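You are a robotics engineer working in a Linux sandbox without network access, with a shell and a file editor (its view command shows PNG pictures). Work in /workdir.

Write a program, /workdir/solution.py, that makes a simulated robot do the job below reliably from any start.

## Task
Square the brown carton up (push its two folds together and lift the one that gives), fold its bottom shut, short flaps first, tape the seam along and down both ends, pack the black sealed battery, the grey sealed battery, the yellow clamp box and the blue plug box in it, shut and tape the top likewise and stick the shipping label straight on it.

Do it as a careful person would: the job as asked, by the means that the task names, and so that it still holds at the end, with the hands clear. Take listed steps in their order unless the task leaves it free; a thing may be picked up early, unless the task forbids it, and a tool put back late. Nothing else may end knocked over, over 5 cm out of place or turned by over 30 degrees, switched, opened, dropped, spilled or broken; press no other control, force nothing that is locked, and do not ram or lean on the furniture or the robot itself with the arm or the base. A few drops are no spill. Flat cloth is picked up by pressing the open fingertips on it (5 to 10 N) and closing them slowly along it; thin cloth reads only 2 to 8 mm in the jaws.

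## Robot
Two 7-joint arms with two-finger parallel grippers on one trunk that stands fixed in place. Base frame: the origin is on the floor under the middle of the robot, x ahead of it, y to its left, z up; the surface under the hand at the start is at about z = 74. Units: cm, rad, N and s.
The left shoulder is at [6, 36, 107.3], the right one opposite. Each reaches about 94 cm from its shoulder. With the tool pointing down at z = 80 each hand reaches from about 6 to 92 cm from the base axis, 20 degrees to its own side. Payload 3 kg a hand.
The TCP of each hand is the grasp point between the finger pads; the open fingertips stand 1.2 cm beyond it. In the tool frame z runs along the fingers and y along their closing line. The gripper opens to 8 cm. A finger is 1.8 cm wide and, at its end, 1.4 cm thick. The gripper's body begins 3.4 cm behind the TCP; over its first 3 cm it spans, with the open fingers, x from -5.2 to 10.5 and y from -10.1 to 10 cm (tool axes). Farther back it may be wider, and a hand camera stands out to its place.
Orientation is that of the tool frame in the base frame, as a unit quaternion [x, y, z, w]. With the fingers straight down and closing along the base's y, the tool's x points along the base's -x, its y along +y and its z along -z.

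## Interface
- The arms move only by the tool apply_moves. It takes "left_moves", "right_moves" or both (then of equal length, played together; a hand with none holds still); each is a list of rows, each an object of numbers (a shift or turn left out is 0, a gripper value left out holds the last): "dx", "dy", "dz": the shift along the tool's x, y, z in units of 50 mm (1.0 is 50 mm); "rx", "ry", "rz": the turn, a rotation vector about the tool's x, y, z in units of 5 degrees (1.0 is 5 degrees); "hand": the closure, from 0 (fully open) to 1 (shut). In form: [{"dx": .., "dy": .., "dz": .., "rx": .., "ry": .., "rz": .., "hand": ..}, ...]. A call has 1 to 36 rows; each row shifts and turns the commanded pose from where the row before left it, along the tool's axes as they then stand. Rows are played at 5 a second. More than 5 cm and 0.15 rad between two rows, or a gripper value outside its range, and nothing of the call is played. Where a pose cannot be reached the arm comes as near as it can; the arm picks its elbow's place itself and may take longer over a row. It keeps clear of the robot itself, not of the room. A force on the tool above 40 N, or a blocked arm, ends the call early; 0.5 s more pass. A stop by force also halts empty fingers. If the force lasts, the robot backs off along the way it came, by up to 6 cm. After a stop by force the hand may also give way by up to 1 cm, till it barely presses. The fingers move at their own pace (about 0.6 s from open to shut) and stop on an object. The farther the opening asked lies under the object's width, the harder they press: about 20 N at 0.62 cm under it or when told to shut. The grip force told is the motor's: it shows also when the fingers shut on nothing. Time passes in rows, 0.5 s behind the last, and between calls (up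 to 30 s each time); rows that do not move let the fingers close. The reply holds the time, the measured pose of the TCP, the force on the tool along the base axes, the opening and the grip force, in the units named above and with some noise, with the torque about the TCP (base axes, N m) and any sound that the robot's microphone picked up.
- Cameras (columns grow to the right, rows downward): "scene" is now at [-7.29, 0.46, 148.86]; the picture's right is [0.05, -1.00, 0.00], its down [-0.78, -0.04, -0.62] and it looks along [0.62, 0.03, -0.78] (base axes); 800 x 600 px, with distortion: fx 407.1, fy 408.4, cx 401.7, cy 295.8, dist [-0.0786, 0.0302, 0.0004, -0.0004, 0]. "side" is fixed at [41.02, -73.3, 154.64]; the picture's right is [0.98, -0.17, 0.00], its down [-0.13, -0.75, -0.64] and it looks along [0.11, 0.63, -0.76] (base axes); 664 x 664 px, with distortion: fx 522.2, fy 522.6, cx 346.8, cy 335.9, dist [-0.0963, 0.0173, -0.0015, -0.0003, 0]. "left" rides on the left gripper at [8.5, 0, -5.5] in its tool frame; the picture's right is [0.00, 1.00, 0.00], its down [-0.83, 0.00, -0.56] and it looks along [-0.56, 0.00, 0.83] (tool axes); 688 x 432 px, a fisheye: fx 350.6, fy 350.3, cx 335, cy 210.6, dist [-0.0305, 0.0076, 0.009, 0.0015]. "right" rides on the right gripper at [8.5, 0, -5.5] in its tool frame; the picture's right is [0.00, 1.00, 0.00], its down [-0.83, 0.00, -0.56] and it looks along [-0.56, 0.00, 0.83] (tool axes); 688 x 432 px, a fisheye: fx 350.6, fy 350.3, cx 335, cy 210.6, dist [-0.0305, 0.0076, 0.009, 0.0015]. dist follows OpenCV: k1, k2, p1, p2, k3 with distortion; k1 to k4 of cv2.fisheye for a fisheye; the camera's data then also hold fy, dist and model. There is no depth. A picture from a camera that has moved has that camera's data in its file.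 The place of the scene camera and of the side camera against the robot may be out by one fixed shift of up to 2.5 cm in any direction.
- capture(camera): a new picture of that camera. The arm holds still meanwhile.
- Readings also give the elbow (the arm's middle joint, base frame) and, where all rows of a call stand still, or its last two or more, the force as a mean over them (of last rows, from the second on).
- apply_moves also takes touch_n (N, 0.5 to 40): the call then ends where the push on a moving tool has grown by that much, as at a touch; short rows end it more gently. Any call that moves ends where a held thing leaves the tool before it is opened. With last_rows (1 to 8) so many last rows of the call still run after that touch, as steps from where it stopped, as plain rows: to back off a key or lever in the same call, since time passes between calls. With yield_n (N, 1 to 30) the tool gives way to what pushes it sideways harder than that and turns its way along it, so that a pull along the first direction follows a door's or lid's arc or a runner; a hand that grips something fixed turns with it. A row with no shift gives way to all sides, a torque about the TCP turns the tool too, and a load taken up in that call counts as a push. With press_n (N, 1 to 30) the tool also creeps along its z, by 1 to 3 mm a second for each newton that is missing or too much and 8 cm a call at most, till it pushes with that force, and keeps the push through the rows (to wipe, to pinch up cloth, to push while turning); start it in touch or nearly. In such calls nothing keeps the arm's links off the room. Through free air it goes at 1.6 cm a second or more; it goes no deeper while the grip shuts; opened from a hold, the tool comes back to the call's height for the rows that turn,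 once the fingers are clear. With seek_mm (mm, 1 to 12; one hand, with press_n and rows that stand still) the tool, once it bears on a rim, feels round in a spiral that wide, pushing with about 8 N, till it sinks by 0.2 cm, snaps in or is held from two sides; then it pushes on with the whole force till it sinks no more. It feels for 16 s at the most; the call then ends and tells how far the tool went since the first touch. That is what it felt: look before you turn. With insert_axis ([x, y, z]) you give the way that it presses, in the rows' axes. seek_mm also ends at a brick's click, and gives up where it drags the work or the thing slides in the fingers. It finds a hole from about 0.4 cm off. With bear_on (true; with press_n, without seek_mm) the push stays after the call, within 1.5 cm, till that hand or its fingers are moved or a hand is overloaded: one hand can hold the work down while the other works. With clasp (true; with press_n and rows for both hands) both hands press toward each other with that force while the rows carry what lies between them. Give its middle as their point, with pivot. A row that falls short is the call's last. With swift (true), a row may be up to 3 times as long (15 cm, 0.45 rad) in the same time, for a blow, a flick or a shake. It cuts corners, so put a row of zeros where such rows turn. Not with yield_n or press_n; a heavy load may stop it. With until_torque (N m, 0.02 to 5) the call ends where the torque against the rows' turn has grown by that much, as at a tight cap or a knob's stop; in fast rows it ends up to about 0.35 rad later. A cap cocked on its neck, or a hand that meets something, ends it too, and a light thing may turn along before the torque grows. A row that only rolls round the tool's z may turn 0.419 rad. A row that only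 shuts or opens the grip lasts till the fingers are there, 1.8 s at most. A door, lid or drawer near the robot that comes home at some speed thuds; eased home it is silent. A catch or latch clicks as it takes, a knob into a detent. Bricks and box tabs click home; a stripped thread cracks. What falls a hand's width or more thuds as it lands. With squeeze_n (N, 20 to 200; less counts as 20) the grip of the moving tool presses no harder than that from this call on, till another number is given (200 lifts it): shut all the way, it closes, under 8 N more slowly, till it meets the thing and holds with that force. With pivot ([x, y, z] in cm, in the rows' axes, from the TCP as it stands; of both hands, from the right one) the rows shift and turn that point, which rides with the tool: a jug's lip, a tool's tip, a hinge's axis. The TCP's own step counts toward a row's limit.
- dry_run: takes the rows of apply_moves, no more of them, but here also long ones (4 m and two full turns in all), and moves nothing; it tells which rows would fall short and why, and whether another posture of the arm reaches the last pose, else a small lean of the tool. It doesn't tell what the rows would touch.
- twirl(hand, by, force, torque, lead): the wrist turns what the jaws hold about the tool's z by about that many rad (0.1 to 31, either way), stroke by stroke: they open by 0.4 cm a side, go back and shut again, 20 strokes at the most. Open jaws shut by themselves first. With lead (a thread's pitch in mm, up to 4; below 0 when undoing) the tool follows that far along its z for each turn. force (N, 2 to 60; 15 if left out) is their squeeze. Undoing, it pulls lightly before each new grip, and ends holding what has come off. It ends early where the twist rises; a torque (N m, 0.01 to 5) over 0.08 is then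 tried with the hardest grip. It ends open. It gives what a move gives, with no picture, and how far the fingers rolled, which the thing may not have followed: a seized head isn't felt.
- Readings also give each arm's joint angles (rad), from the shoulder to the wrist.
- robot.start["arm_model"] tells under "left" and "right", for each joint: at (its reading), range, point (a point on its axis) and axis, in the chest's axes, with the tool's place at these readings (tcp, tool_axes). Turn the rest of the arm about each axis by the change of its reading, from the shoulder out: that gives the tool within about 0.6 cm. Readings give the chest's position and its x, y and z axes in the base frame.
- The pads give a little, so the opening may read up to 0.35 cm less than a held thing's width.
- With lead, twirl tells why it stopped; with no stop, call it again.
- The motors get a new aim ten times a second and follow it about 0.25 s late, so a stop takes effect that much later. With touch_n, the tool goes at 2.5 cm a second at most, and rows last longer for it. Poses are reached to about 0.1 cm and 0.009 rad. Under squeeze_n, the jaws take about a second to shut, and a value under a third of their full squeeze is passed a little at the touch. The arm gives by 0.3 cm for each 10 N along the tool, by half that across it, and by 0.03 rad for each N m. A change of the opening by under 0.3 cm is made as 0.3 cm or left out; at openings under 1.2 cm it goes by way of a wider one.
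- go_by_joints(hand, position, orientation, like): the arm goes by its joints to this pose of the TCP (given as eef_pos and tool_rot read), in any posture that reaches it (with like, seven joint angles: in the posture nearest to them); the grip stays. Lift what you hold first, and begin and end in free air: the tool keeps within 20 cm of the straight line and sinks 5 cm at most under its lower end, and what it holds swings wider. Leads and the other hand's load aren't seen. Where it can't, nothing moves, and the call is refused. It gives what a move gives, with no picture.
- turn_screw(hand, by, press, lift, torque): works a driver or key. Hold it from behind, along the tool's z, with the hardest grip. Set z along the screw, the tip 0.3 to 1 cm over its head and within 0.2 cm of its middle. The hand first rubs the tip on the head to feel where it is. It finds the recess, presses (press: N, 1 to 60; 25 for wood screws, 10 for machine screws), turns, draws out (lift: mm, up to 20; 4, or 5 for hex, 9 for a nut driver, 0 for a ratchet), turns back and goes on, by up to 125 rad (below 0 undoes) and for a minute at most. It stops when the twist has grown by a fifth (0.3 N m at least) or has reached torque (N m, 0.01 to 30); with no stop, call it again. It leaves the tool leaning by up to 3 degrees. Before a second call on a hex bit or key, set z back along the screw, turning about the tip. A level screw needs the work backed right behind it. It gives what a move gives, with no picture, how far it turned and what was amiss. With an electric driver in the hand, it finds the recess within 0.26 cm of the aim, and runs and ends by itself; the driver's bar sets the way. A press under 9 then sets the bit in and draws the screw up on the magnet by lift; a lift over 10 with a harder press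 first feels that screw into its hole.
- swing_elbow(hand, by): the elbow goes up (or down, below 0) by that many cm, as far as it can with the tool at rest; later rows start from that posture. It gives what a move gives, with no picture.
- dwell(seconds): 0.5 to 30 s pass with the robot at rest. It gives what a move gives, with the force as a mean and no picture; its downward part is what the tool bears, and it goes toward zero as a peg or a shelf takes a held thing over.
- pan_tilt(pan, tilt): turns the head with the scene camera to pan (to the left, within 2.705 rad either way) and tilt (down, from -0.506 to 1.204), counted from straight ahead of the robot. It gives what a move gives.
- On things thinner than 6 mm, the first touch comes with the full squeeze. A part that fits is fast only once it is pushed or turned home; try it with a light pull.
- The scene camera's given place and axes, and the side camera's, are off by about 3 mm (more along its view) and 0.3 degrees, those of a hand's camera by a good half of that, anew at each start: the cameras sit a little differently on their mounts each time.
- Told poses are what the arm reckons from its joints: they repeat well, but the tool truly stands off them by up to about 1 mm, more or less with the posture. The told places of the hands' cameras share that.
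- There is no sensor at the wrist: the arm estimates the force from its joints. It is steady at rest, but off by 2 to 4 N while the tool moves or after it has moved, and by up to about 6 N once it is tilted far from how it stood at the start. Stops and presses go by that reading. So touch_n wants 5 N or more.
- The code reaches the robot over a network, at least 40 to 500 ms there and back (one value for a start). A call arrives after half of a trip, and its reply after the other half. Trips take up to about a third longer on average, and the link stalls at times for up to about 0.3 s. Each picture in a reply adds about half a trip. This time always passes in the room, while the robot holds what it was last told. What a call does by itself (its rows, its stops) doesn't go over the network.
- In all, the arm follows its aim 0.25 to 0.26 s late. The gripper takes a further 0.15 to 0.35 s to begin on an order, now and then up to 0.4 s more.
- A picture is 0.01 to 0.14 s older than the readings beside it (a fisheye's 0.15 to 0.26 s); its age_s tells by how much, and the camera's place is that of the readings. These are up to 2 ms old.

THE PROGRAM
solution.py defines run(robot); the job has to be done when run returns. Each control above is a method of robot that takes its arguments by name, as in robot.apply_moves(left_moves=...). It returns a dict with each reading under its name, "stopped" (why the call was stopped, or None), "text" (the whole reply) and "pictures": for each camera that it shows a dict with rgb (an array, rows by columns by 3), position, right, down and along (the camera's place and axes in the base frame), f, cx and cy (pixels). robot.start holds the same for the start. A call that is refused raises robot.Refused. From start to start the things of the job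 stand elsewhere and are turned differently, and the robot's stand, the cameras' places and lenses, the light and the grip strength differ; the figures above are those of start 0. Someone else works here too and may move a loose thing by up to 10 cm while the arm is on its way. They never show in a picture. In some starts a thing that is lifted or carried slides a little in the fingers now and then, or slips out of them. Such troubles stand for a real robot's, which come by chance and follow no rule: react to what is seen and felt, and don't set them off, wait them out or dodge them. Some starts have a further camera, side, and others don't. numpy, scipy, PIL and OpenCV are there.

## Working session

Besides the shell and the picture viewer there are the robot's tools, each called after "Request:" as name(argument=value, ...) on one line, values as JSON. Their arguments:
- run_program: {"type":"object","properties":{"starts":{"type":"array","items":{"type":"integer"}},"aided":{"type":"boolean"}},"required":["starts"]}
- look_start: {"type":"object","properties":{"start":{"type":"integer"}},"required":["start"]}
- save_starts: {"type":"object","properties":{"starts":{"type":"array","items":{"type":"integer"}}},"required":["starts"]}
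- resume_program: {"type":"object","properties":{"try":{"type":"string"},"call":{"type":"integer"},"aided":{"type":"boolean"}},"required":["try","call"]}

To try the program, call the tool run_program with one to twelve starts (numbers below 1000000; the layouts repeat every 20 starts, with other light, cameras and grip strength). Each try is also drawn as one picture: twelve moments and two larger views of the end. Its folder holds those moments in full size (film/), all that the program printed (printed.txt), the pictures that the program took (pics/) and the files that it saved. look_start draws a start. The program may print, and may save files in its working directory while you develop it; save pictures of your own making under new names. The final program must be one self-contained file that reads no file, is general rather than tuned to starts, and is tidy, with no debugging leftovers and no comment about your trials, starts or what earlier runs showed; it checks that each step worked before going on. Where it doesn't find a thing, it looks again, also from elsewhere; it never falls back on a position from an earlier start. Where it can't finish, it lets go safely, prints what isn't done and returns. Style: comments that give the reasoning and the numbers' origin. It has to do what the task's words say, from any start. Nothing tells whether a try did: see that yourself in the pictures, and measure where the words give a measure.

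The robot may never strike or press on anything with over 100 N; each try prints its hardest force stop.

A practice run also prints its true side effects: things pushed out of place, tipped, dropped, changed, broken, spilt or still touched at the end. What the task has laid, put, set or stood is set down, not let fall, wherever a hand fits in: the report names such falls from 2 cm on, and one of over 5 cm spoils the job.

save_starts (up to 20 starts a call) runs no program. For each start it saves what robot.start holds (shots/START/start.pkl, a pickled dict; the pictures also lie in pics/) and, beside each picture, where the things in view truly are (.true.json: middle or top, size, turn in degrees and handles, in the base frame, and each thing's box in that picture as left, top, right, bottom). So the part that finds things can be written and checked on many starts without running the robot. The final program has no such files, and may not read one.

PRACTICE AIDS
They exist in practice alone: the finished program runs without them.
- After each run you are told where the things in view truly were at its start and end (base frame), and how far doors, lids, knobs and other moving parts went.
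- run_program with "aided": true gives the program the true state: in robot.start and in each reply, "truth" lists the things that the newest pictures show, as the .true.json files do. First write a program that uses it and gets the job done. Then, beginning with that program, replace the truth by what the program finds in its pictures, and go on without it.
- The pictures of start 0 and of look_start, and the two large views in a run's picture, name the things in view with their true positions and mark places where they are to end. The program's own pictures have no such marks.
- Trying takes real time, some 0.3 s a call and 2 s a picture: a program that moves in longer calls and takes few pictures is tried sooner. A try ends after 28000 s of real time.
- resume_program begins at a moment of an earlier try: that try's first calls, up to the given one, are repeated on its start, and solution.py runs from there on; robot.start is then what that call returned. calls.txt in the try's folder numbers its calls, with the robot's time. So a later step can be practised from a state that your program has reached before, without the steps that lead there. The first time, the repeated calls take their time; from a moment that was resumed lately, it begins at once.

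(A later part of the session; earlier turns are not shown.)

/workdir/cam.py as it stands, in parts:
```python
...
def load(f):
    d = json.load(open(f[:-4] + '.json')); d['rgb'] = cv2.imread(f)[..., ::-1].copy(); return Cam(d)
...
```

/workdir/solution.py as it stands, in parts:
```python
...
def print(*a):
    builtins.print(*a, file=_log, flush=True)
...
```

View /workdir/v/a.png

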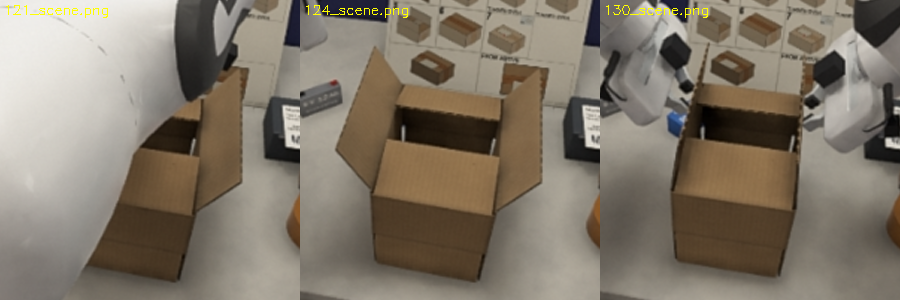

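```bash
cd /workdir && ls && cat base.py && cat aid.py
```

```text
aid.py
base.py
cam.py
camlib.py
cv.py
e1.py
e2.py
e3.py
e4.py
e5.py
e6.py
e7.py
e8.py
e9.py
k1.py
k2.py
kin.py
mont.py
pics
runs
rv.py
shots
solution.py
start0
t1.py
v
import math, json, pickle
import numpy as np
import cv2
from scipy.spatial.transform import Rotation as Rot, Slerp

def unit(v):
    v = np.asarray(v, float); return v / np.linalg.norm(v)
def V(*a): return np.array(a, float)
def rot(axis, deg): return Rot.from_rotvec(unit(axis) * math.radians(deg)).as_matrix()
def frame(z, x=None, y=None):
    z = unit(z)
    if x is not None:
        x = np.asarray(x, float); x = unit(x - z * (x @ z)); y = np.cross(z, x)
    else:
        y = np.asarray(y, float); y = unit(y - z * (y @ z)); x = np.cross(y, z)
    return np.column_stack([x, y, z])
X, Y, Z = np.eye(3)
DOWN = frame(-Z, x=-X)

class Bot:
    def __init__(s, robot):
        s.r = robot; s.last = robot.start; s.cmd = {h: s.pose(h) for h in ('left', 'right')}
    def pose(s, h):
        return np.array(s.last[h + '_eef_pos'], float), Rot.from_quat(s.last[h + '_tool_rot']).as_matrix()
    def force(s, h): return np.array(s.last[h + '_force'], float)
    def gap(s, h): return s.last[h + '_finger_gap']
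    def take(s, rep):
        s.last = {**s.last, **rep}; return rep
    def rows(s, start, poses, hand=None):
        p, R = start; out = []
        for q, Q in poses:
            d = R.T @ (q - p) / 5; w = Rot.from_matrix(R.T @ Q).as_rotvec() / math.radians(5)
            row = dict(dx=d[0], dy=d[1], dz=d[2], rx=w[0], ry=w[1], rz=w[2])
            row = {k: float(v) for k, v in row.items()}
            if hand is not None: row['hand'] = hand
            out.append(row); p, R = q, Q
        return out
    def go(s, left=None, right=None, step=3.0, turn=7.0, hand=None, **kw):
        """left/right: lists of waypoints (p,R), equal length"""
        tg = {h: (w if isinstance(w, list) else [w]) for h, w in (('left', left), ('right', right)) if w is not None}
        cur = {h: s.cmd[h] for h in tg}; path = {h: [] for h in tg}
        for i in range(len(next(iter(tg.values())))):
            n = 1
            for h in tg:
                q, Q = tg[h][i]; p, R = cur[h]
                if Q is None: Q = R
                tg[h][i] = (np.array(q, float), Q)
                n = max(n, math.ceil(np.linalg.norm(q - p) / step), math.ceil(math.degrees(Rot.from_matrix(R.T @ Q).magnitude()) / turn))
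            for h in tg:
                q, Q = tg[h][i]; p, R = cur[h]; w = Rot.from_matrix(R.T @ Q).as_rotvec()
                path[h] += [(p + (q - p) * k / n, R @ Rot.from_rotvec(w * k / n).as_matrix()) for k in range(1, n + 1)]
                cur[h] = (q, Q)
        n = len(next(iter(path.values())))
        for a in range(0, n, 36):
            rep = s.take(s.r.apply_moves(**{h + '_moves': s.rows(s.cmd[h], path[h][a:a + 36], hand) for h in tg}, **kw))
            short = [k + ': ' + str(rep[k]) for k in rep if 'out of reach' in k or 'short' in k]
            if short: print('SHORT', short); rep['stopped'] = s.last['stopped'] = rep['stopped'] or 'short'
            for h in tg: s.cmd[h] = s.pose(h) if rep['stopped'] or 'press_n' in kw or 'yield_n' in kw else path[h][a:a + 36][-1]
            if rep['stopped']: break
        return rep
    def grip(s, h, c, n=1, **kw):
        return s.take(s.r.apply_moves(**{h + '_moves': [dict(hand=c)] * n}, **kw))
    def still(s, h='right', n=2):
        return s.take(s.r.apply_moves(**{h + '_moves': [dict(dx=0.0)] * n}))
    def snap(s, cam):
        rep = s.r.capture(camera=cam); s.take(rep); return rep['pictures'][cam]
    def show(s, tag=''):
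        L = s.last
        print(tag, 't=%.1f' % L['time_s'], *['%s %s F%s g%.2f' % (h[0], L[h + '_eef_pos'], L[h + '_force'], L[h + '_finger_gap']) for h in ('left', 'right')], L['stopped'] or '')

def look_pose(cam_at, target, up_x):
    """tool pose that puts the hand camera at cam_at looking at target; tool x roughly along up_x"""
    a = unit(np.asarray(target, float) - cam_at)
    C = frame(a, x=up_x)
    Ct = frame(V(-0.5625, 0, 0.8268), y=Y)
    R = C @ Ct.T
    return np.asarray(cam_at) - R @ V(8.5, 0, -5.5), R
def T(b):
    return {t['name']: t for t in b.last.get('truth', [])}
def st(b, tag='', cam=None):
    if cam:
        for c in cam.split(): b.snap(c)
    t = T(b); o = []
    for n, v in t.items():
        if n == 'brown carton': o.append('C%s y%d t%s' % (v['centre'], v['yaw'], v['tilt']))
        elif n.startswith('brown') and 'now' in v and (abs(v['now']) >= 1) and n != 'brown carton back wall': o.append('%s=%d' % (''.join(w[:1] for k, w in enumerate(n.split()[2:])), v['now']))
    L = b.last
    print(tag, ' '.join(sorted(o)), '|', L['left_force'], L['right_force'], (L['stopped'] or '')[:110].replace('stopped in ','').replace('the force on the tool','F'))
def tilt(d, t): # tool pointing down and toward d by t deg
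    return d*math.sin(math.radians(t)) - Z*math.cos(math.radians(t))
def at(p, R, off): return (p - R @ V(*off), R)
import builtins
_log = open('log.txt', 'w')
def print(*a):
    builtins.print(*a, file=_log, flush=True)
def th(b, name):
    t = T(b).get(name)
    return t and {k: t[k] for k in ('centre','yaw','tilt','size','handles') if k in t}
def variant(b): return {429.5:0,390.1:1,421.9:2,435.5:3,412.4:4,334.2:5}[b.r.start['pictures']['scene']['f']]
def yawv(d): return V(math.cos(math.radians(d)), math.sin(math.radians(d)), 0)
def move_item(b, name, to, yaw2):
    t = T(b)[name]; c = V(*t['centre']); z = 74 + t['size'][2] - 1.8
    def R(yaw):
        a = yawv(yaw); return frame(-Z, x=a if a[0] < 0 else -a)
    b.go(left=[(V(c[0],c[1],90),R(t['yaw'])),(V(c[0],c[1],z),R(t['yaw']))], hand=0, step=4.5, turn=8)
    b.grip('left',1,n=2)
    b.go(left=[(V(c[0],c[1],z+8),None),(V(*to,z+8),R(yaw2)),(V(*to,z+.1),R(yaw2))], step=4.5, turn=8)
    b.grip('left',0); b.go(left=(V(*to,92),None), step=4.5)
def wall(b):
    t=T(b); return t.get('brown carton left wall',t.get('brown carton right wall',{})).get('now')
def cframe(b):
    c = T(b)['brown carton']; u = yawv(c['yaw']); return V(c['centre'][0], c['centre'][1], 74), u, np.cross(Z, u)
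def box(b):
    t=T(b)['brown carton inside']; return V(t['top'][0],t['top'][1],74), t['yaw']
def sb(b,tag='',cam=None):
    if cam:
        for c in cam.split(): b.snap(c)
    t=T(b); o=[]
    for n,v in t.items():
        if n=='brown carton inside': o.append('B%s y%d'%(v['top'],v['yaw']))
        elif n=='brown carton' and abs(v['tilt']-90)>1: o.append('TILT%d'%v['tilt'])
        elif n.endswith('flap') and abs(v['now'])>=1: o.append('%s=%d'%(''.join(w[:1] if w!='back' else 'k' for w in n.split()[2:4]),round(v['now'])))
        elif n.endswith('left wall') and abs(v['now']-90)>1: o.append('w=%d'%v['now'])
    L=b.last
    print(tag,' '.join(sorted(o)),'|',L['left_force'],L['right_force'],(L['stopped'] or '')[:90].replace('stopped in ','').replace('the force on the tool','F'))
def box(b):
    for k in range(5):
        t=T(b)
        if 'brown carton inside' in t: t=t['brown carton inside']; return V(t['top'][0],t['top'][1],74), t['yaw']
        g=lambda n:V(*t['brown carton'+n]['centre'])
        for a,c in ((' left wall',' right wall'),('',' back wall')):
            if 'brown carton'+a in t and 'brown carton'+c in t and 'brown carton' in t:
                m=(g(a)+g(c))/2; return V(m[0],m[1],74), t['brown carton']['yaw']
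        b.snap(['side','right','left','scene','scene'][k])
```

```bash
cd /workdir && cat e8.py && echo ------- && cat e9.py && cat camlib.py && cat cv.py
```

```text
ITEMS=['black sealed battery','grey sealed battery','yellow clamp box','blue plug box']
def run(robot):
    b = Bot(robot)
    o,u,v = cframe(b)
    lay={37:13,49:5,58:17,46:15}[round(o[0])]
    x0,y0={13:(50,12),5:(52,14),17:(52,14),15:(52,12)}[lay]
    def P(a, bb, h): return o + a*u + bb*v + h*Z
    for n,to,yaw in {13:[(2,(72,48),0)],5:[(0,(76,48),0)],17:[(0,(78,50),0)],15:[(0,(75,46),90),(3,(64,50),90),(1,(78,30),0)]}[lay]:
        for i in range(2):
            if np.hypot(*(V(*T(b)[ITEMS[n]]['centre'][:2])-to))>2: move_item(b,ITEMS[n],to,yaw)
    b.go(left=(V(50,30,95),DOWN),step=4.5,turn=8)
    Rl=frame(-Z,x=-u); Rr=frame(-Z,x=u)
    b.go(left=[(P(-9,0,14),Rl),(P(-9,0,2.5),Rl)], right=[(P(11,0,14),Rr),(P(11,0,2.9),Rr)], hand=0, step=4.5); b.show()
    b.go(left=(P(-9,0,1.0),Rl), step=.3, touch_n=7)
    b.go(right=(P(11,0,1.0),Rr), step=.3, touch_n=7)
    pl,pr=b.pose('left')[0]-.35*Z,b.pose('right')[0]-.35*Z
    b.go(left=(pl,Rl),right=(pr,Rr)); st(b,'pressed')
    a=-90-math.degrees(math.atan2(u[1],u[0])); o2=V(x0,y0,74)
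    def D(t): Q=rot(Z,a*t); c=o+(o2-o)*t; return (c+Q@(pl-o),Q@Rl),(c+Q@(pr-o),Q@Rr)
    ts=(.25,.5,.75,1)
    b.go(left=[D(t)[0] for t in ts],right=[D(t)[1] for t in ts],step=1.5,turn=3); st(b,'drag')
    b.go(left=(D(1)[0][0]+9*Z,None),right=(D(1)[1][0]+9*Z,None))
    o,u,v = cframe(b)
    def RR(t): return frame(tilt(-u, t), x=-u+.01*Z)
    def RL(t): return frame(tilt(u, t), x=-u-.01*Z)
    C=(0.9,0,1.2); CL=(-0.9,0,1.2); M=(0,0,1.2)
    def Lp(t,a=-12.1,h=.12): return at(P(a,0,h+1.8*math.sin(math.radians(t))), RL(t), CL)
    b.go(left=[Lp(5,-12.6,8),Lp(5,-12.6,1.2)], right=[at(P(30.,0,9), RR(12), C),at(P(30.,0,2), RR(12), C)], hand=0.2, step=4, turn=8)
    b.go(left=Lp(5,-12.3), right=at(P(29.6,0,1.1), RR(12), C))
    b.go(right=at(P(27.5,0,1.1), RR(12), C), step=.25, touch_n=8)
    p,R=b.pose('right'); a0=(p+R@V(*C)-o)@u; print('a0',a0)
    A=a0-41.0
    def Rp(phi,th,dd=0,t=12,off=(0,0)):
        f=math.radians(phi); x,z=24+17*math.cos(f),17*math.sin(f); d=math.hypot(x,z)+dd; ps=math.atan2(z,x)+math.radians(th)
        return at(P(A+d*math.cos(ps)+off[0],0,.48+d*math.sin(ps)+off[1]),RR(t),C)
    b.go(right=[Rp(*a) for a in [(2,0,-.4),(4,.5,-.7),(8,1,-.7),(14,2,-.6),(22,2,-.4),(30,2,-.3)]], step=.5); st(b,30)
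    if wall(b)<10: return
    ph=(40,50,60,70,76,81)
    b.go(left=[Lp(t,-12.5) for t in (12,20,26,28,28,28)], right=[Rp(f,th,0,12-max(0,f-40)*.17) for f,th in zip(ph,(1,1,1,.7,.4,0))], step=1.5, turn=5); st(b,81)
    r=b.go(right=[b.cmd['right']]*4, press_n=10, bear_on=True); st(b,'press'); print(r['text'])
    b.go(left=[Lp(28,-14,1),Lp(20,-33,22)], step=3, turn=7); st(b,'left away'); b.show()
    p0,R0=b.cmd['right']=b.pose('right'); f0=math.radians(81)
    def arc(f,dz=0): f=math.radians(f); return (p0+17*(math.cos(f)-math.cos(f0))*u+(17*(math.sin(f)-math.sin(f0))+dz)*Z,R0)
    b.go(right=[arc(f) for f in (85,90,95,100)], step=1.5); st(b,100)
    for top in (132,137,142):
        ph=list(range(105,top,5))+[top]
        b.go(right=[arc(f,.15) for f in ph], step=1.5); st(b,top)
        b.go(right=[arc(f,.25) for f in ph[::-1]+[100,95,90]], step=1.5); st(b,90)
        b.go(right=[arc(88,.5),arc(88,1.2)], step=.3); b.still(n=5); st(b,'free')
        f=wall(b)
        if f>84 or top==142: break
        b.go(right=[arc(f,1.2),arc(f,0)], step=1); st(b,'again')
        b.go(right=[arc(g,0) for g in np.linspace(f,100,5)], step=1.5); st(b,100)
    b.go(right=(b.cmd['right'][0]+4*Z,None)); b.take(robot.dwell(seconds=4)); st(b,'dwell')
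    if wall(b)<70: return
    o,u,v = cframe(b)
    L,Rr=frame(u,x=Z),frame(-u,x=Z)
    def both(g,h): return dict(left=at(P(-12.35-g,0,h),L,M), right=at(P(12.35+g,0,h),Rr,M))
    b.go(left=(P(-24,0,22),frame(tilt(u,30),x=-v)), right=at(P(19,0,22),RR(45),M),step=4,turn=8)
    b.go(**both(5,14), hand=0.1, step=4,turn=8); b.go(**both(1,11.5), step=2); st(b,'near'); b.show()
    b.go(**both(-.4,11.5), step=.4); st(b,'clasp')
    l0,r0=b.cmd['left'],b.cmd['right']; c=P(0,0,8.85)
    def turn(p,a,h): Q=rot(-u,a); return (c+(h-8.85)*Z+Q@(p[0]-c),Q@p[1])
    for seq in ([(0,10.5),(15,13.7),(30,16),(45,17.4)],[(60,17.6),(75,16.8),(90,14.6)]):
        b.go(left=[turn(l0,*s) for s in seq], right=[turn(r0,*s) for s in seq], step=2.5, turn=5); st(b,'turn %s'%(seq[-1],))
    l1,r1=b.cmd['left'],b.cmd['right']
    b.go(left=(l1[0]-.9*Z,l1[1]), right=(r1[0]-.9*Z,r1[1]), step=.4); st(b,'down')
    b.go(left=(l1[0]-.9*Z-u*1.,l1[1]), right=(r1[0]-.9*Z+u*1.,r1[1]), step=.4); st(b,'release')
    b.go(left=(l1[0]-.9*Z-u*6,l1[1]), right=(r1[0]-.9*Z+u*6,r1[1]), step=2); st(b,'away')
    b.take(robot.dwell(seconds=3)); st(b,'dwell','scene'); print(th(b,'brown carton'))
-------
def run(robot):
    b = Bot(robot); b.snap('side'); HL=18.65; H=18.3
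    b.go(left=[(V(45,16,108),frame(-Z,x=-X-Y)),(V(50,26,108),frame(tilt(-Y,10),x=-X+Y))],step=4.5,turn=8); b.snap('scene'); c,yaw=box(b); sb(b,'start')
    def S(sg,a,r=7,t=40):
        a=math.radians(a); R=frame(tilt(-sg*Y,t),x=sg*Y)
        return at(c+sg*Y*(8.68-r*math.sin(a)+.18*math.cos(a))+Z*(HL+r*math.cos(a)+.18*math.sin(a)),R,(-.9 if a<math.radians(90-t) else .9,0,1.2))
    def SS(seq): return dict(left=[S(1,*a) for a in seq],right=[S(-1,*a) for a in seq])
    b.go(**SS([(-45,14),(-45,7.6)]),hand=.6,step=4,turn=8); sb(b,'out')
    b.go(**SS([(-30,7.5),(-15,7.3),(0,7.1)]),step=1); sb(b,0)
    for a in (8,14,20,26,35,48):
        r=b.go(**SS([(a,)]),step=.4); sb(b,a)
        if abs(b.force('left')[1])>22: break
    else:
        b.go(**SS([(52,6),(70,6),(88,6)]),step=1); sb(b,88)
        b.take(robot.dwell(seconds=6)); sb(b,'held','scene')
        b.go(**SS([(70,6),(52,6),(30,7),(10,10),(0,16)]),step=2); sb(b,'free')
    b.snap('scene')
import json, cv2, numpy as np
class Cam:
    def __init__(s, d):
        s.p = np.array(d['position'], float)
        s.R = np.array([d['right'], d['down'], d['along']], float)
        s.K = np.array([[d['f'], 0, d['cx']], [0, d.get('fy', d['f']), d['cy']], [0, 0, 1.0]])
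        s.fish = d.get('model') == 'fisheye'
        s.D = np.array(d.get('dist', [0] * 5), float)
        s.rgb = d.get('rgb')
    def project(s, P):
        P = np.asarray(P, float); c = (P.reshape(-1, 3) - s.p) @ s.R.T
        if s.fish:
            r = np.hypot(c[:, 0], c[:, 1]) + 1e-9; t = np.arctan2(r, c[:, 2]); k = s.D
            td = t * (1 + k[0] * t**2 + k[1] * t**4 + k[2] * t**6 + k[3] * t**8)
            x, y = c[:, 0] * td / r, c[:, 1] * td / r
        else:
            z = np.maximum(c[:, 2], 1e-3); a, b = c[:, 0] / z, c[:, 1] / z; r2 = a * a + b * b; k1, k2, p1, p2, k3 = s.D
            g = 1 + k1 * r2 + k2 * r2**2 + k3 * r2**3
            x = a * g + 2 * p1 * a * b + p2 * (r2 + 2 * a * a); y = b * g + p1 * (r2 + 2 * b * b) + 2 * p2 * a * b
        return np.stack([s.K[0, 0] * x + s.K[0, 2], s.K[1, 1] * y + s.K[1, 2]], -1).reshape(P.shape[:-1] + (2,))
    def rays(s, uv):
        uv = np.asarray(uv, float).reshape(-1, 1, 2)
        n = (cv2.fisheye.undistortPoints(uv, s.K, s.D) if s.fish else cv2.undistortPoints(uv, s.K, s.D)).reshape(-1, 2)
        d = np.c_[n, np.ones(len(n))] @ s.R
        return d / np.linalg.norm(d, axis=1, keepdims=True)
    def on_plane(s, uv, p0, n=(0, 0, 1)):
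        if np.isscalar(p0): p0 = np.array([0, 0, p0])
        d = s.rays(uv); n = np.asarray(n, float)
        return s.p + d * (((p0 - s.p) @ n) / (d @ n))[:, None]
    def ortho(s, o, ex, ey, w, h, res=0.1):
        """picture of the plane through o; columns along ex, rows along ey, centred"""
        a, b = np.meshgrid((np.arange(int(w / res)) + .5) * res - w / 2, (np.arange(int(h / res)) + .5) * res - h / 2)
        uv = s.project(np.asarray(o, float) + a[..., None] * np.asarray(ex, float) + b[..., None] * np.asarray(ey, float)).astype(np.float32)
        return cv2.remap(s.rgb, uv[..., 0], uv[..., 1], cv2.INTER_CUBIC)
import sys,glob,cv2,json,numpy as np,os
from cam import *
# crop pictures round a base-frame point: cv.py run cols size halfpx x,y,z patterns
run=sys.argv[1]; run=sorted(glob.glob('runs/*'))[-1] if run=='L' else sorted(glob.glob('runs/'+run+'*'))[0]
cols,size,half=int(sys.argv[2]),int(sys.argv[3]),float(sys.argv[4]); P=np.array([float(a) for a in sys.argv[5].split(',')])
fs=[]
for p in sys.argv[6:]: fs+=sorted(glob.glob(run+'/'+p))
ims=[]
for f in fs:
    im=cv2.imread(f); j=f[:-4]+'.json'
    if not os.path.exists(j): j=run+'/pics/000_'+('side' if 'side' in f else 'scene')+'.json'
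    d=json.load(open(j)); c=Cam(d); uv=c.project(P); h=half*d['f']/np.linalg.norm(P-c.p); s=size/(2*h)
    im=cv2.warpAffine(im,np.array([[s,0,size/2-s*uv[0]],[0,s,size/2-s*uv[1]]]),(size,size),flags=cv2.INTER_CUBIC)
    cv2.putText(im,os.path.basename(f),(3,14),0,.45,(0,255,255),1); ims.append(im)
while len(ims)%cols: ims.append(ims[0]*0)
cv2.imwrite('v/a.png',np.vstack([np.hstack(ims[i:i+cols]) for i in range(0,len(ims),cols)])); print(run,len(fs))
```

View /workdir/start0/pics/000_scene.png

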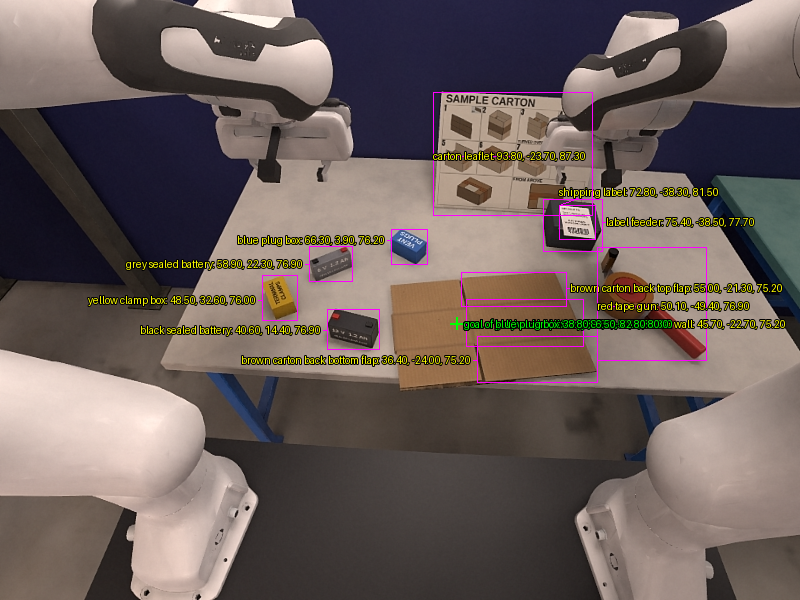

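```bash
cd /workdir && cat runs/025_start5/solution.py | sed -n '/^def run/,$p' && cat runs/025_start5/log.txt && cat runs/026_start5/log.txt && ls runs/026_start5 runs/026_start5/pics && python3 -c "
import json
d=json.load(open('shots/5/pics/000_scene.true.json'))
for t in (d if isinstance(d,list) else d.get('things',d)): print(t)
" | cut -c1-420
```

```text
def run(robot):
    b = Bot(robot); b.snap('scene'); b.snap('side'); HL=18.65; H=18.3
    b.grip('right',.6); b.go(right=(b.cmd['right'][0]+5*Z,None)); c,yaw=box(b); sb(b,'start')
    def S(sg,a,r=6.6):
        a=math.radians(a); R=frame(tilt(-sg*Y,12),x=sg*Y)
        return at(c+sg*Y*(8.68+r*math.sin(a)-.18*math.cos(a))+Z*(HL+r*math.cos(a)+.18*math.sin(a)),R,(.9,0,1.2))
    def SS(seq): return dict(left=[S(1,*a) for a in seq],right=[S(-1,*a) for a in seq])
    b.go(left=(c+16*Y+33*Z,frame(tilt(-Y,12),x=Y-X)),right=(c-12*Y+33*Z,frame(tilt(Y,12),x=-Y)),hand=.6,step=4.5,turn=8)
    b.go(**SS([(-7,11),(-12,6.8)]),step=2); sb(b,'in'); b.show()
    b.go(**SS([(0,),(15,),(30,)]),step=1); sb(b,30)
    b.go(**SS([(45,),(60,)]),step=1); sb(b,60)
    b.take(robot.dwell(seconds=5)); sb(b,'held')
    b.go(**SS([(40,),(20,),(15,9),(20,14)]),step=2); sb(b,'free','scene')
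    b.go(right=(c-28*Y+32*Z,frame(tilt(Y,10),x=-Y-X)),left=[(c+12*Y+33*Z,DOWN)],hand=1,step=4.5,turn=8)
    c,yaw=box(b); R=frame(tilt(-Y,15),x=-Y)
    for s in (1,-1):
        def F(a,r=8.6,dz=0):
            a=math.radians(a); q=c+s*X*(12.17-r*math.sin(a))+(H+r*math.cos(a)+dz)*Z-.3*Y
            return at(q,R,(-.9,0,1.2))
        b.go(left=[F(0,12),F(0,9.3)],step=3,turn=8)
        b.go(left=F(0,8),step=.25,touch_n=7); b.show('touch'); dz=(b.pose('left')[0]-F(0)[0])[2]; print(dz)
        for a in (10,25,45,70,90):
            r=b.go(left=[F(a-4,8.6,dz-.3),F(a,8.6,dz-.3)],step=.8); sb(b,a)
            if r['stopped']: return
        for a in (100,110,118):
            r=b.go(left=F(a,8.6,dz-.3+(a-90)*.02),step=.5,touch_n=15); sb(b,a)
            if r['stopped']: break
        b.take(robot.dwell(seconds=8 if s==1 else 3)); sb(b,'held')
        b.go(left=[F(a,r) for a,r in ((90,8.6),(70,8.6),(50,10),(30,13))],step=1.5); sb(b,'up','scene')
        c,yaw=box(b)
start B[50.5, 4.1, 92.1] y-180 w=88 | [0.2, 1.0, 0.8] [-0.7, -0.3, -1.6] 
in B[50.5, 4.1, 92.1] y-180 w=88 | [-1.5, -0.3, 0.4] [-1.6, 0.4, -1.0] 
 t=121.1 l [50.49, 10.47, 100.68] F[-1.5, -0.3, 0.4] g3.19 r [50.48, -2.4, 100.57] F[-1.6, 0.4, -1.0] g3.22 
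30 B[50.4, 4.1, 92.1] y180 fb=-29 kb=-28 w=88 | [-1.4, -5.2, 2.8] [-1.7, 5.4, 1.6] 
60 B[50.4, 4.1, 92.1] y180 fb=-59 kb=-59 w=88 | [0.1, -5.5, 5.4] [-0.3, 4.1, 3.8] 
held B[50.4, 4.1, 92.1] y180 fb=-59 kb=-59 w=88 | [0.3, -4.9, 4.8] [-0.4, 4.0, 3.1] 
free B[50.4, 4.1, 92.1] y180 fb=-32 kb=-32 w=88 | [0.2, 0.7, 1.2] [-1.2, -0.5, -1.1] 
touch t=140.8 l [62.61, 3.26, 102.28] F[0.0, 0.4, 1.9] g0.00 r [50.41, -23.91, 106.02] F[-1.4, 0.4, 0.1] g0.00 stopped in row 6 (left hand): the force on the tool changed by as much as was asked; the commanded pose now lies on the row's line, as far along as the tool got
-0.012048132139156564
10 B[50.4, 4.1, 92.1] y180 fb=-32 kb=-32 lb=10 w=88 | [1.2, 1.3, 7.2] [-1.3, 0.3, 0.0] 
25 B[50.4, 4.0, 92.1] y180 fb=-32 kb=-32 lb=25 w=88 | [1.2, 0.4, 6.8] [-1.2, 0.3, -0.9] 
45 B[50.4, 3.9, 92.1] y180 fb=-32 kb=-32 kt=1 lb=47 w=88 | [-2.7, 0.7, 7.6] [-1.2, 0.3, -0.8] 
70 B[50.6, 3.8, 92.1] y180 fb=-32 kb=-32 kt=1 lb=73 w=88 | [-0.5, 1.6, 4.2] [-1.3, 0.3, -0.9] 
90 B[50.4, 3.9, 92.1] y180 fb=-32 kb=-32 kt=1 lb=93 | [-1.1, 1.1, 3.1] [-1.4, 0.4, -0.8] 
100 B[50.4, 3.9, 92.1] y180 fb=-32 kb=-32 kt=1 lb=103 w=88 | [1.3, 1.2, 3.5] [-1.3, 0.3, -0.8] 
110 B[50.5, 3.9, 92.1] y180 fb=-32 kb=-32 kt=1 lb=114 w=88 | [0.8, 0.8, 4.6] [-1.1, 0.4, -0.8] 
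118 B[50.5, 3.8, 92.1] y180 fb=-32 kb=-32 kt=1 lb=122 w=88 | [-0.8, -0.8, 3.6] [-1.5, 0.5, -0.1] 
held B[50.5, 3.8, 92.1] y180 fb=-32 kb=-32 kt=1 lb=122 w=88 | [-0.6, -0.7, 3.2] [-1.4, 0.6, -0.1] 
up B[50.7, 3.8, 92.1] y180 fb=-32 kb=-32 lb=73 w=88 | [-1.0, 0.7, 0.2] [-1.1, 0.1, -0.6] 
touch t=167.3 l [38.51, 2.99, 102.29] F[-1.0, 0.6, 1.7] g0.00 r [50.41, -23.91, 106.02] F[-0.7, -0.1, -1.0] g0.00 stopped in row 6 (left hand): the force on the tool changed by as much as was asked; the commanded pose now lies on the row's line, as far along as the tool got
-0.0020481321391514484
10 B[50.7, 3.9, 92.1] y180 fb=-32 kb=-32 lb=73 rb=10 w=88 | [-2.1, -0.7, 9.0] [-0.7, -0.1, -1.0] 
25 B[50.7, 4.0, 92.1] y180 fb=-32 kb=-32 lb=73 rb=25 w=88 | [-1.6, -0.3, 7.5] [-1.2, -0.4, -0.7] 
45 B[50.7, 4.1, 92.1] y180 fb=-32 kb=-32 lb=73 rb=47 w=88 | [0.7, 0.0, 7.0] [-0.4, 0.0, -0.3] 
70 B[50.5, 4.1, 92.1] y180 fb=-32 kb=-32 lb=73 rb=73 w=88 | [-1.6, 0.4, 3.0] [-0.6, -0.4, 0.0] 
90 B[50.6, 4.1, 92.1] y180 fb=-32 kb=-32 lb=73 rb=93 w=88 | [-1.9, 1.0, 4.2] [-0.3, -0.1, -0.3] 
100 B[50.6, 4.1, 92.1] y180 fb=-32 kb=-32 lb=73 rb=103 w=88 | [-2.1, -0.5, 4.5] [-0.4, -0.2, -0.2] 
110 B[50.6, 4.1, 92.1] y180 fb=-32 kb=-32 lb=80 rb=113 w=88 | [0.1, -0.3, 3.7] [-0.3, -0.1, -0.3] 
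118 B[50.6, 4.1, 92.1] y180 fb=-32 ft=1 kb=-32 lb=87 rb=120 | [2.6, -0.2, 3.7] [-0.4, -0.1, -0.2] 
held B[50.6, 4.1, 92.1] y180 fb=-32 ft=1 kb=-32 lb=87 rb=121 | [1.8, 0.3, 4.0] [-0.2, -0.3, -0.1] 
up B[50.3, 4.1, 92.1] y180 fb=-32 kb=-32 lb=73 rb=70 w=88 | [0.3, 1.2, 0.7] [-0.5, -0.2, -0.1] 
start B[50.3, 4.1, 92.1] y180 fb=-32 ft=1 kb=-32 lb=73 rb=70 w=88 | [-0.3, 0.1, 1.3] [-1.2, 0.2, -1.1] 
out B[50.3, 4.1, 92.1] y180 fb=-32 ft=1 kb=-32 lb=73 rb=70 w=88 | [0.0, 0.4, 0.4] [-0.3, -0.1, -1.1] 
0 B[50.5, 4.1, 92.1] y-180 ft=1 lb=73 rb=70 w=88 | [-0.2, 2.9, 0.4] [-0.7, -2.1, 0.0] 
8 B[50.4, 4.2, 92.1] y180 fb=7 ft=1 kb=6 lb=73 rb=70 | [-1.2, 4.9, 1.8] [0.1, -3.0, -2.3] 
14 B[50.6, 4.2, 92.1] y-180 fb=8 ft=1 kb=7 lb=73 rb=70 | [-0.5, 21.1, 1.9] [-1.2, -22.1, 2.9] 
20 B[50.7, 4.3, 92.1] y-180 fb=8 ft=1 kb=7 lb=73 rb=70 | [-3.8, 38.1, 5.4] [-4.1, -38.7, 9.9] 
runs/026_start5:
calls.txt
film
film.png
log.txt
pics
printed.txt
solution.py

runs/026_start5/pics:
121_scene.json
121_scene.png
122_side.json
122_side.png
124_scene.json
124_scene.png
130_scene.json
130_scene.png
{'name': 'brown carton', 'centre': [49.0, 13.3, 74.2], 'size': [24.0, 10.1, 0.4], 'yaw': -86.0, 'tilt': 0, 'foot_top_z': [74.0, 74.3]}
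{'name': 'black sealed battery', 'centre': [53.5, 33.4, 76.9], 'size': [9.7, 4.3, 5.8], 'yaw': 175.0, 'tilt': 0, 'foot_top_z': [74.0, 79.8], 'box': [312, 288, 343, 327]}
{'name': 'brown carton inside', 'top': [44.5, 13.0, 82.8], 'size': [22.8, 15.8], 'yaw': -86.0}
{'name': 'grey sealed battery', 'centre': [73.4, 32.6, 76.9], 'size': [9.7, 2.5, 5.8], 'yaw': -49.0, 'tilt': 0, 'foot_top_z': [74.0, 79.8], 'box': [335, 249, 367, 275]}
{'name': 'yellow clamp box', 'centre': [46.4, 51.3, 76.0], 'size': [8.5, 5.0, 4.0], 'yaw': 40.0, 'tilt': 0, 'foot_top_z': [74.0, 78.0], 'box': [244, 301, 273, 337]}
{'name': 'blue plug box', 'centre': [70.5, 16.9, 76.2], 'size': [8.0, 4.5, 4.5], 'yaw': -33.0, 'tilt': 0, 'foot_top_z': [74.0, 78.5], 'box': [383, 261, 412, 291]}
{'name': 'shipping label', 'centre': [70.5, -25.0, 81.5], 'size': [7.6, 11.4, 0.0], 'yaw': -90.0, 'tilt': 0, 'foot_top_z': [81.4, 81.6], 'box': [528, 266, 558, 298]}
{'name': 'brown carton back top flap', 'centre': [59.5, -3.0, 75.2], 'handles': [[62.9, -2.8, 75.2]], 'moves': 'turns', 'axis': [-0.07, 1.0, 0.0], 'pivot': [55.2, -3.3, 75.2], 'now': 0.0, 'shut_open': [90.0, 0.0], 'box': [417, 298, 503, 330]}
{'name': 'brown carton back wall', 'centre': [50.1, -3.6, 75.2], 'moves': 'turns', 'axis': [-1.0, -0.07, 0.0], 'pivot': [50.9, -15.6, 75.0], 'now': 178.0, 'shut_open': [90.0, 0.0], 'box': [411, 321, 507, 363]}
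{'name': 'brown carton front top flap', 'centre': [58.3, 13.9, 74.2], 'handles': [[61.8, 14.2, 74.2]], 'moves': 'turns', 'axis': [0.07, -1.0, 0.0], 'pivot': [54.0, 13.7, 74.2], 'now': 0.0, 'shut_open': [90.0, 0.0], 'box': [414, 301, 419, 322]}
{'name': 'brown carton left top flap', 'centre': [57.7, 17.4, 74.9], 'handles': [[61.2, 17.7, 74.9]], 'moves': 'turns', 'axis': [-0.07, 1.0, -0.03], 'pivot': [53.4, 17.1, 74.9], 'now': 0.0, 'shut_open': [90.0, 0.0], 'box': [356, 296, 417, 322]}
{'name': 'brown carton back bottom flap', 'centre': [40.7, -4.2, 75.2], 'handles': [[37.5, -8.4, 75.2]], 'moves': 'turns', 'axis': [0.07, -1.0, 0.0], 'pivot': [45.1, -4.0, 75.2], 'now': 0.0, 'shut_open': [90.0, 0.0], 'box': [409, 352, 509, 394]}
{'name': 'brown carton left wall', 'centre': [48.8, 16.8, 74.9], 'moves': 'turns', 'axis': [-1.0, -0.07, 0.0], 'pivot': [49.3, 8.3, 75.0], 'now': 2.0, 'shut_open': [90.0, 0.0], 'box': [347, 318, 415, 351]}
{'name': 'label feeder', 'centre': [73.1, -25.0, 77.7], 'size': [12.0, 11.8, 7.5], 'yaw': -90.0, 'tilt': 0, 'foot_top_z': [74.0, 81.5], 'box': [515, 260, 564, 308]}
{'name': 'carton leaflet', 'centre': [92.9, 0.0, 87.3], 'size': [42.0, 19.3, 26.5], 'yaw': -90.0, 'tilt': 0, 'foot_top_z': [74.0, 100.5], 'box': [393, 158, 539, 269]}
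{'name': 'brown carton front bottom flap', 'centre': [39.6, 12.7, 74.2], 'handles': [[35.9, 16.4, 74.2]], 'moves': 'turns', 'axis': [-0.07, 1.0, 0.0], 'pivot': [43.9, 13.0, 74.2], 'now': 0.0, 'shut_open': [90.0, 0.0], 'box': [340, 354, 436, 387]}
```

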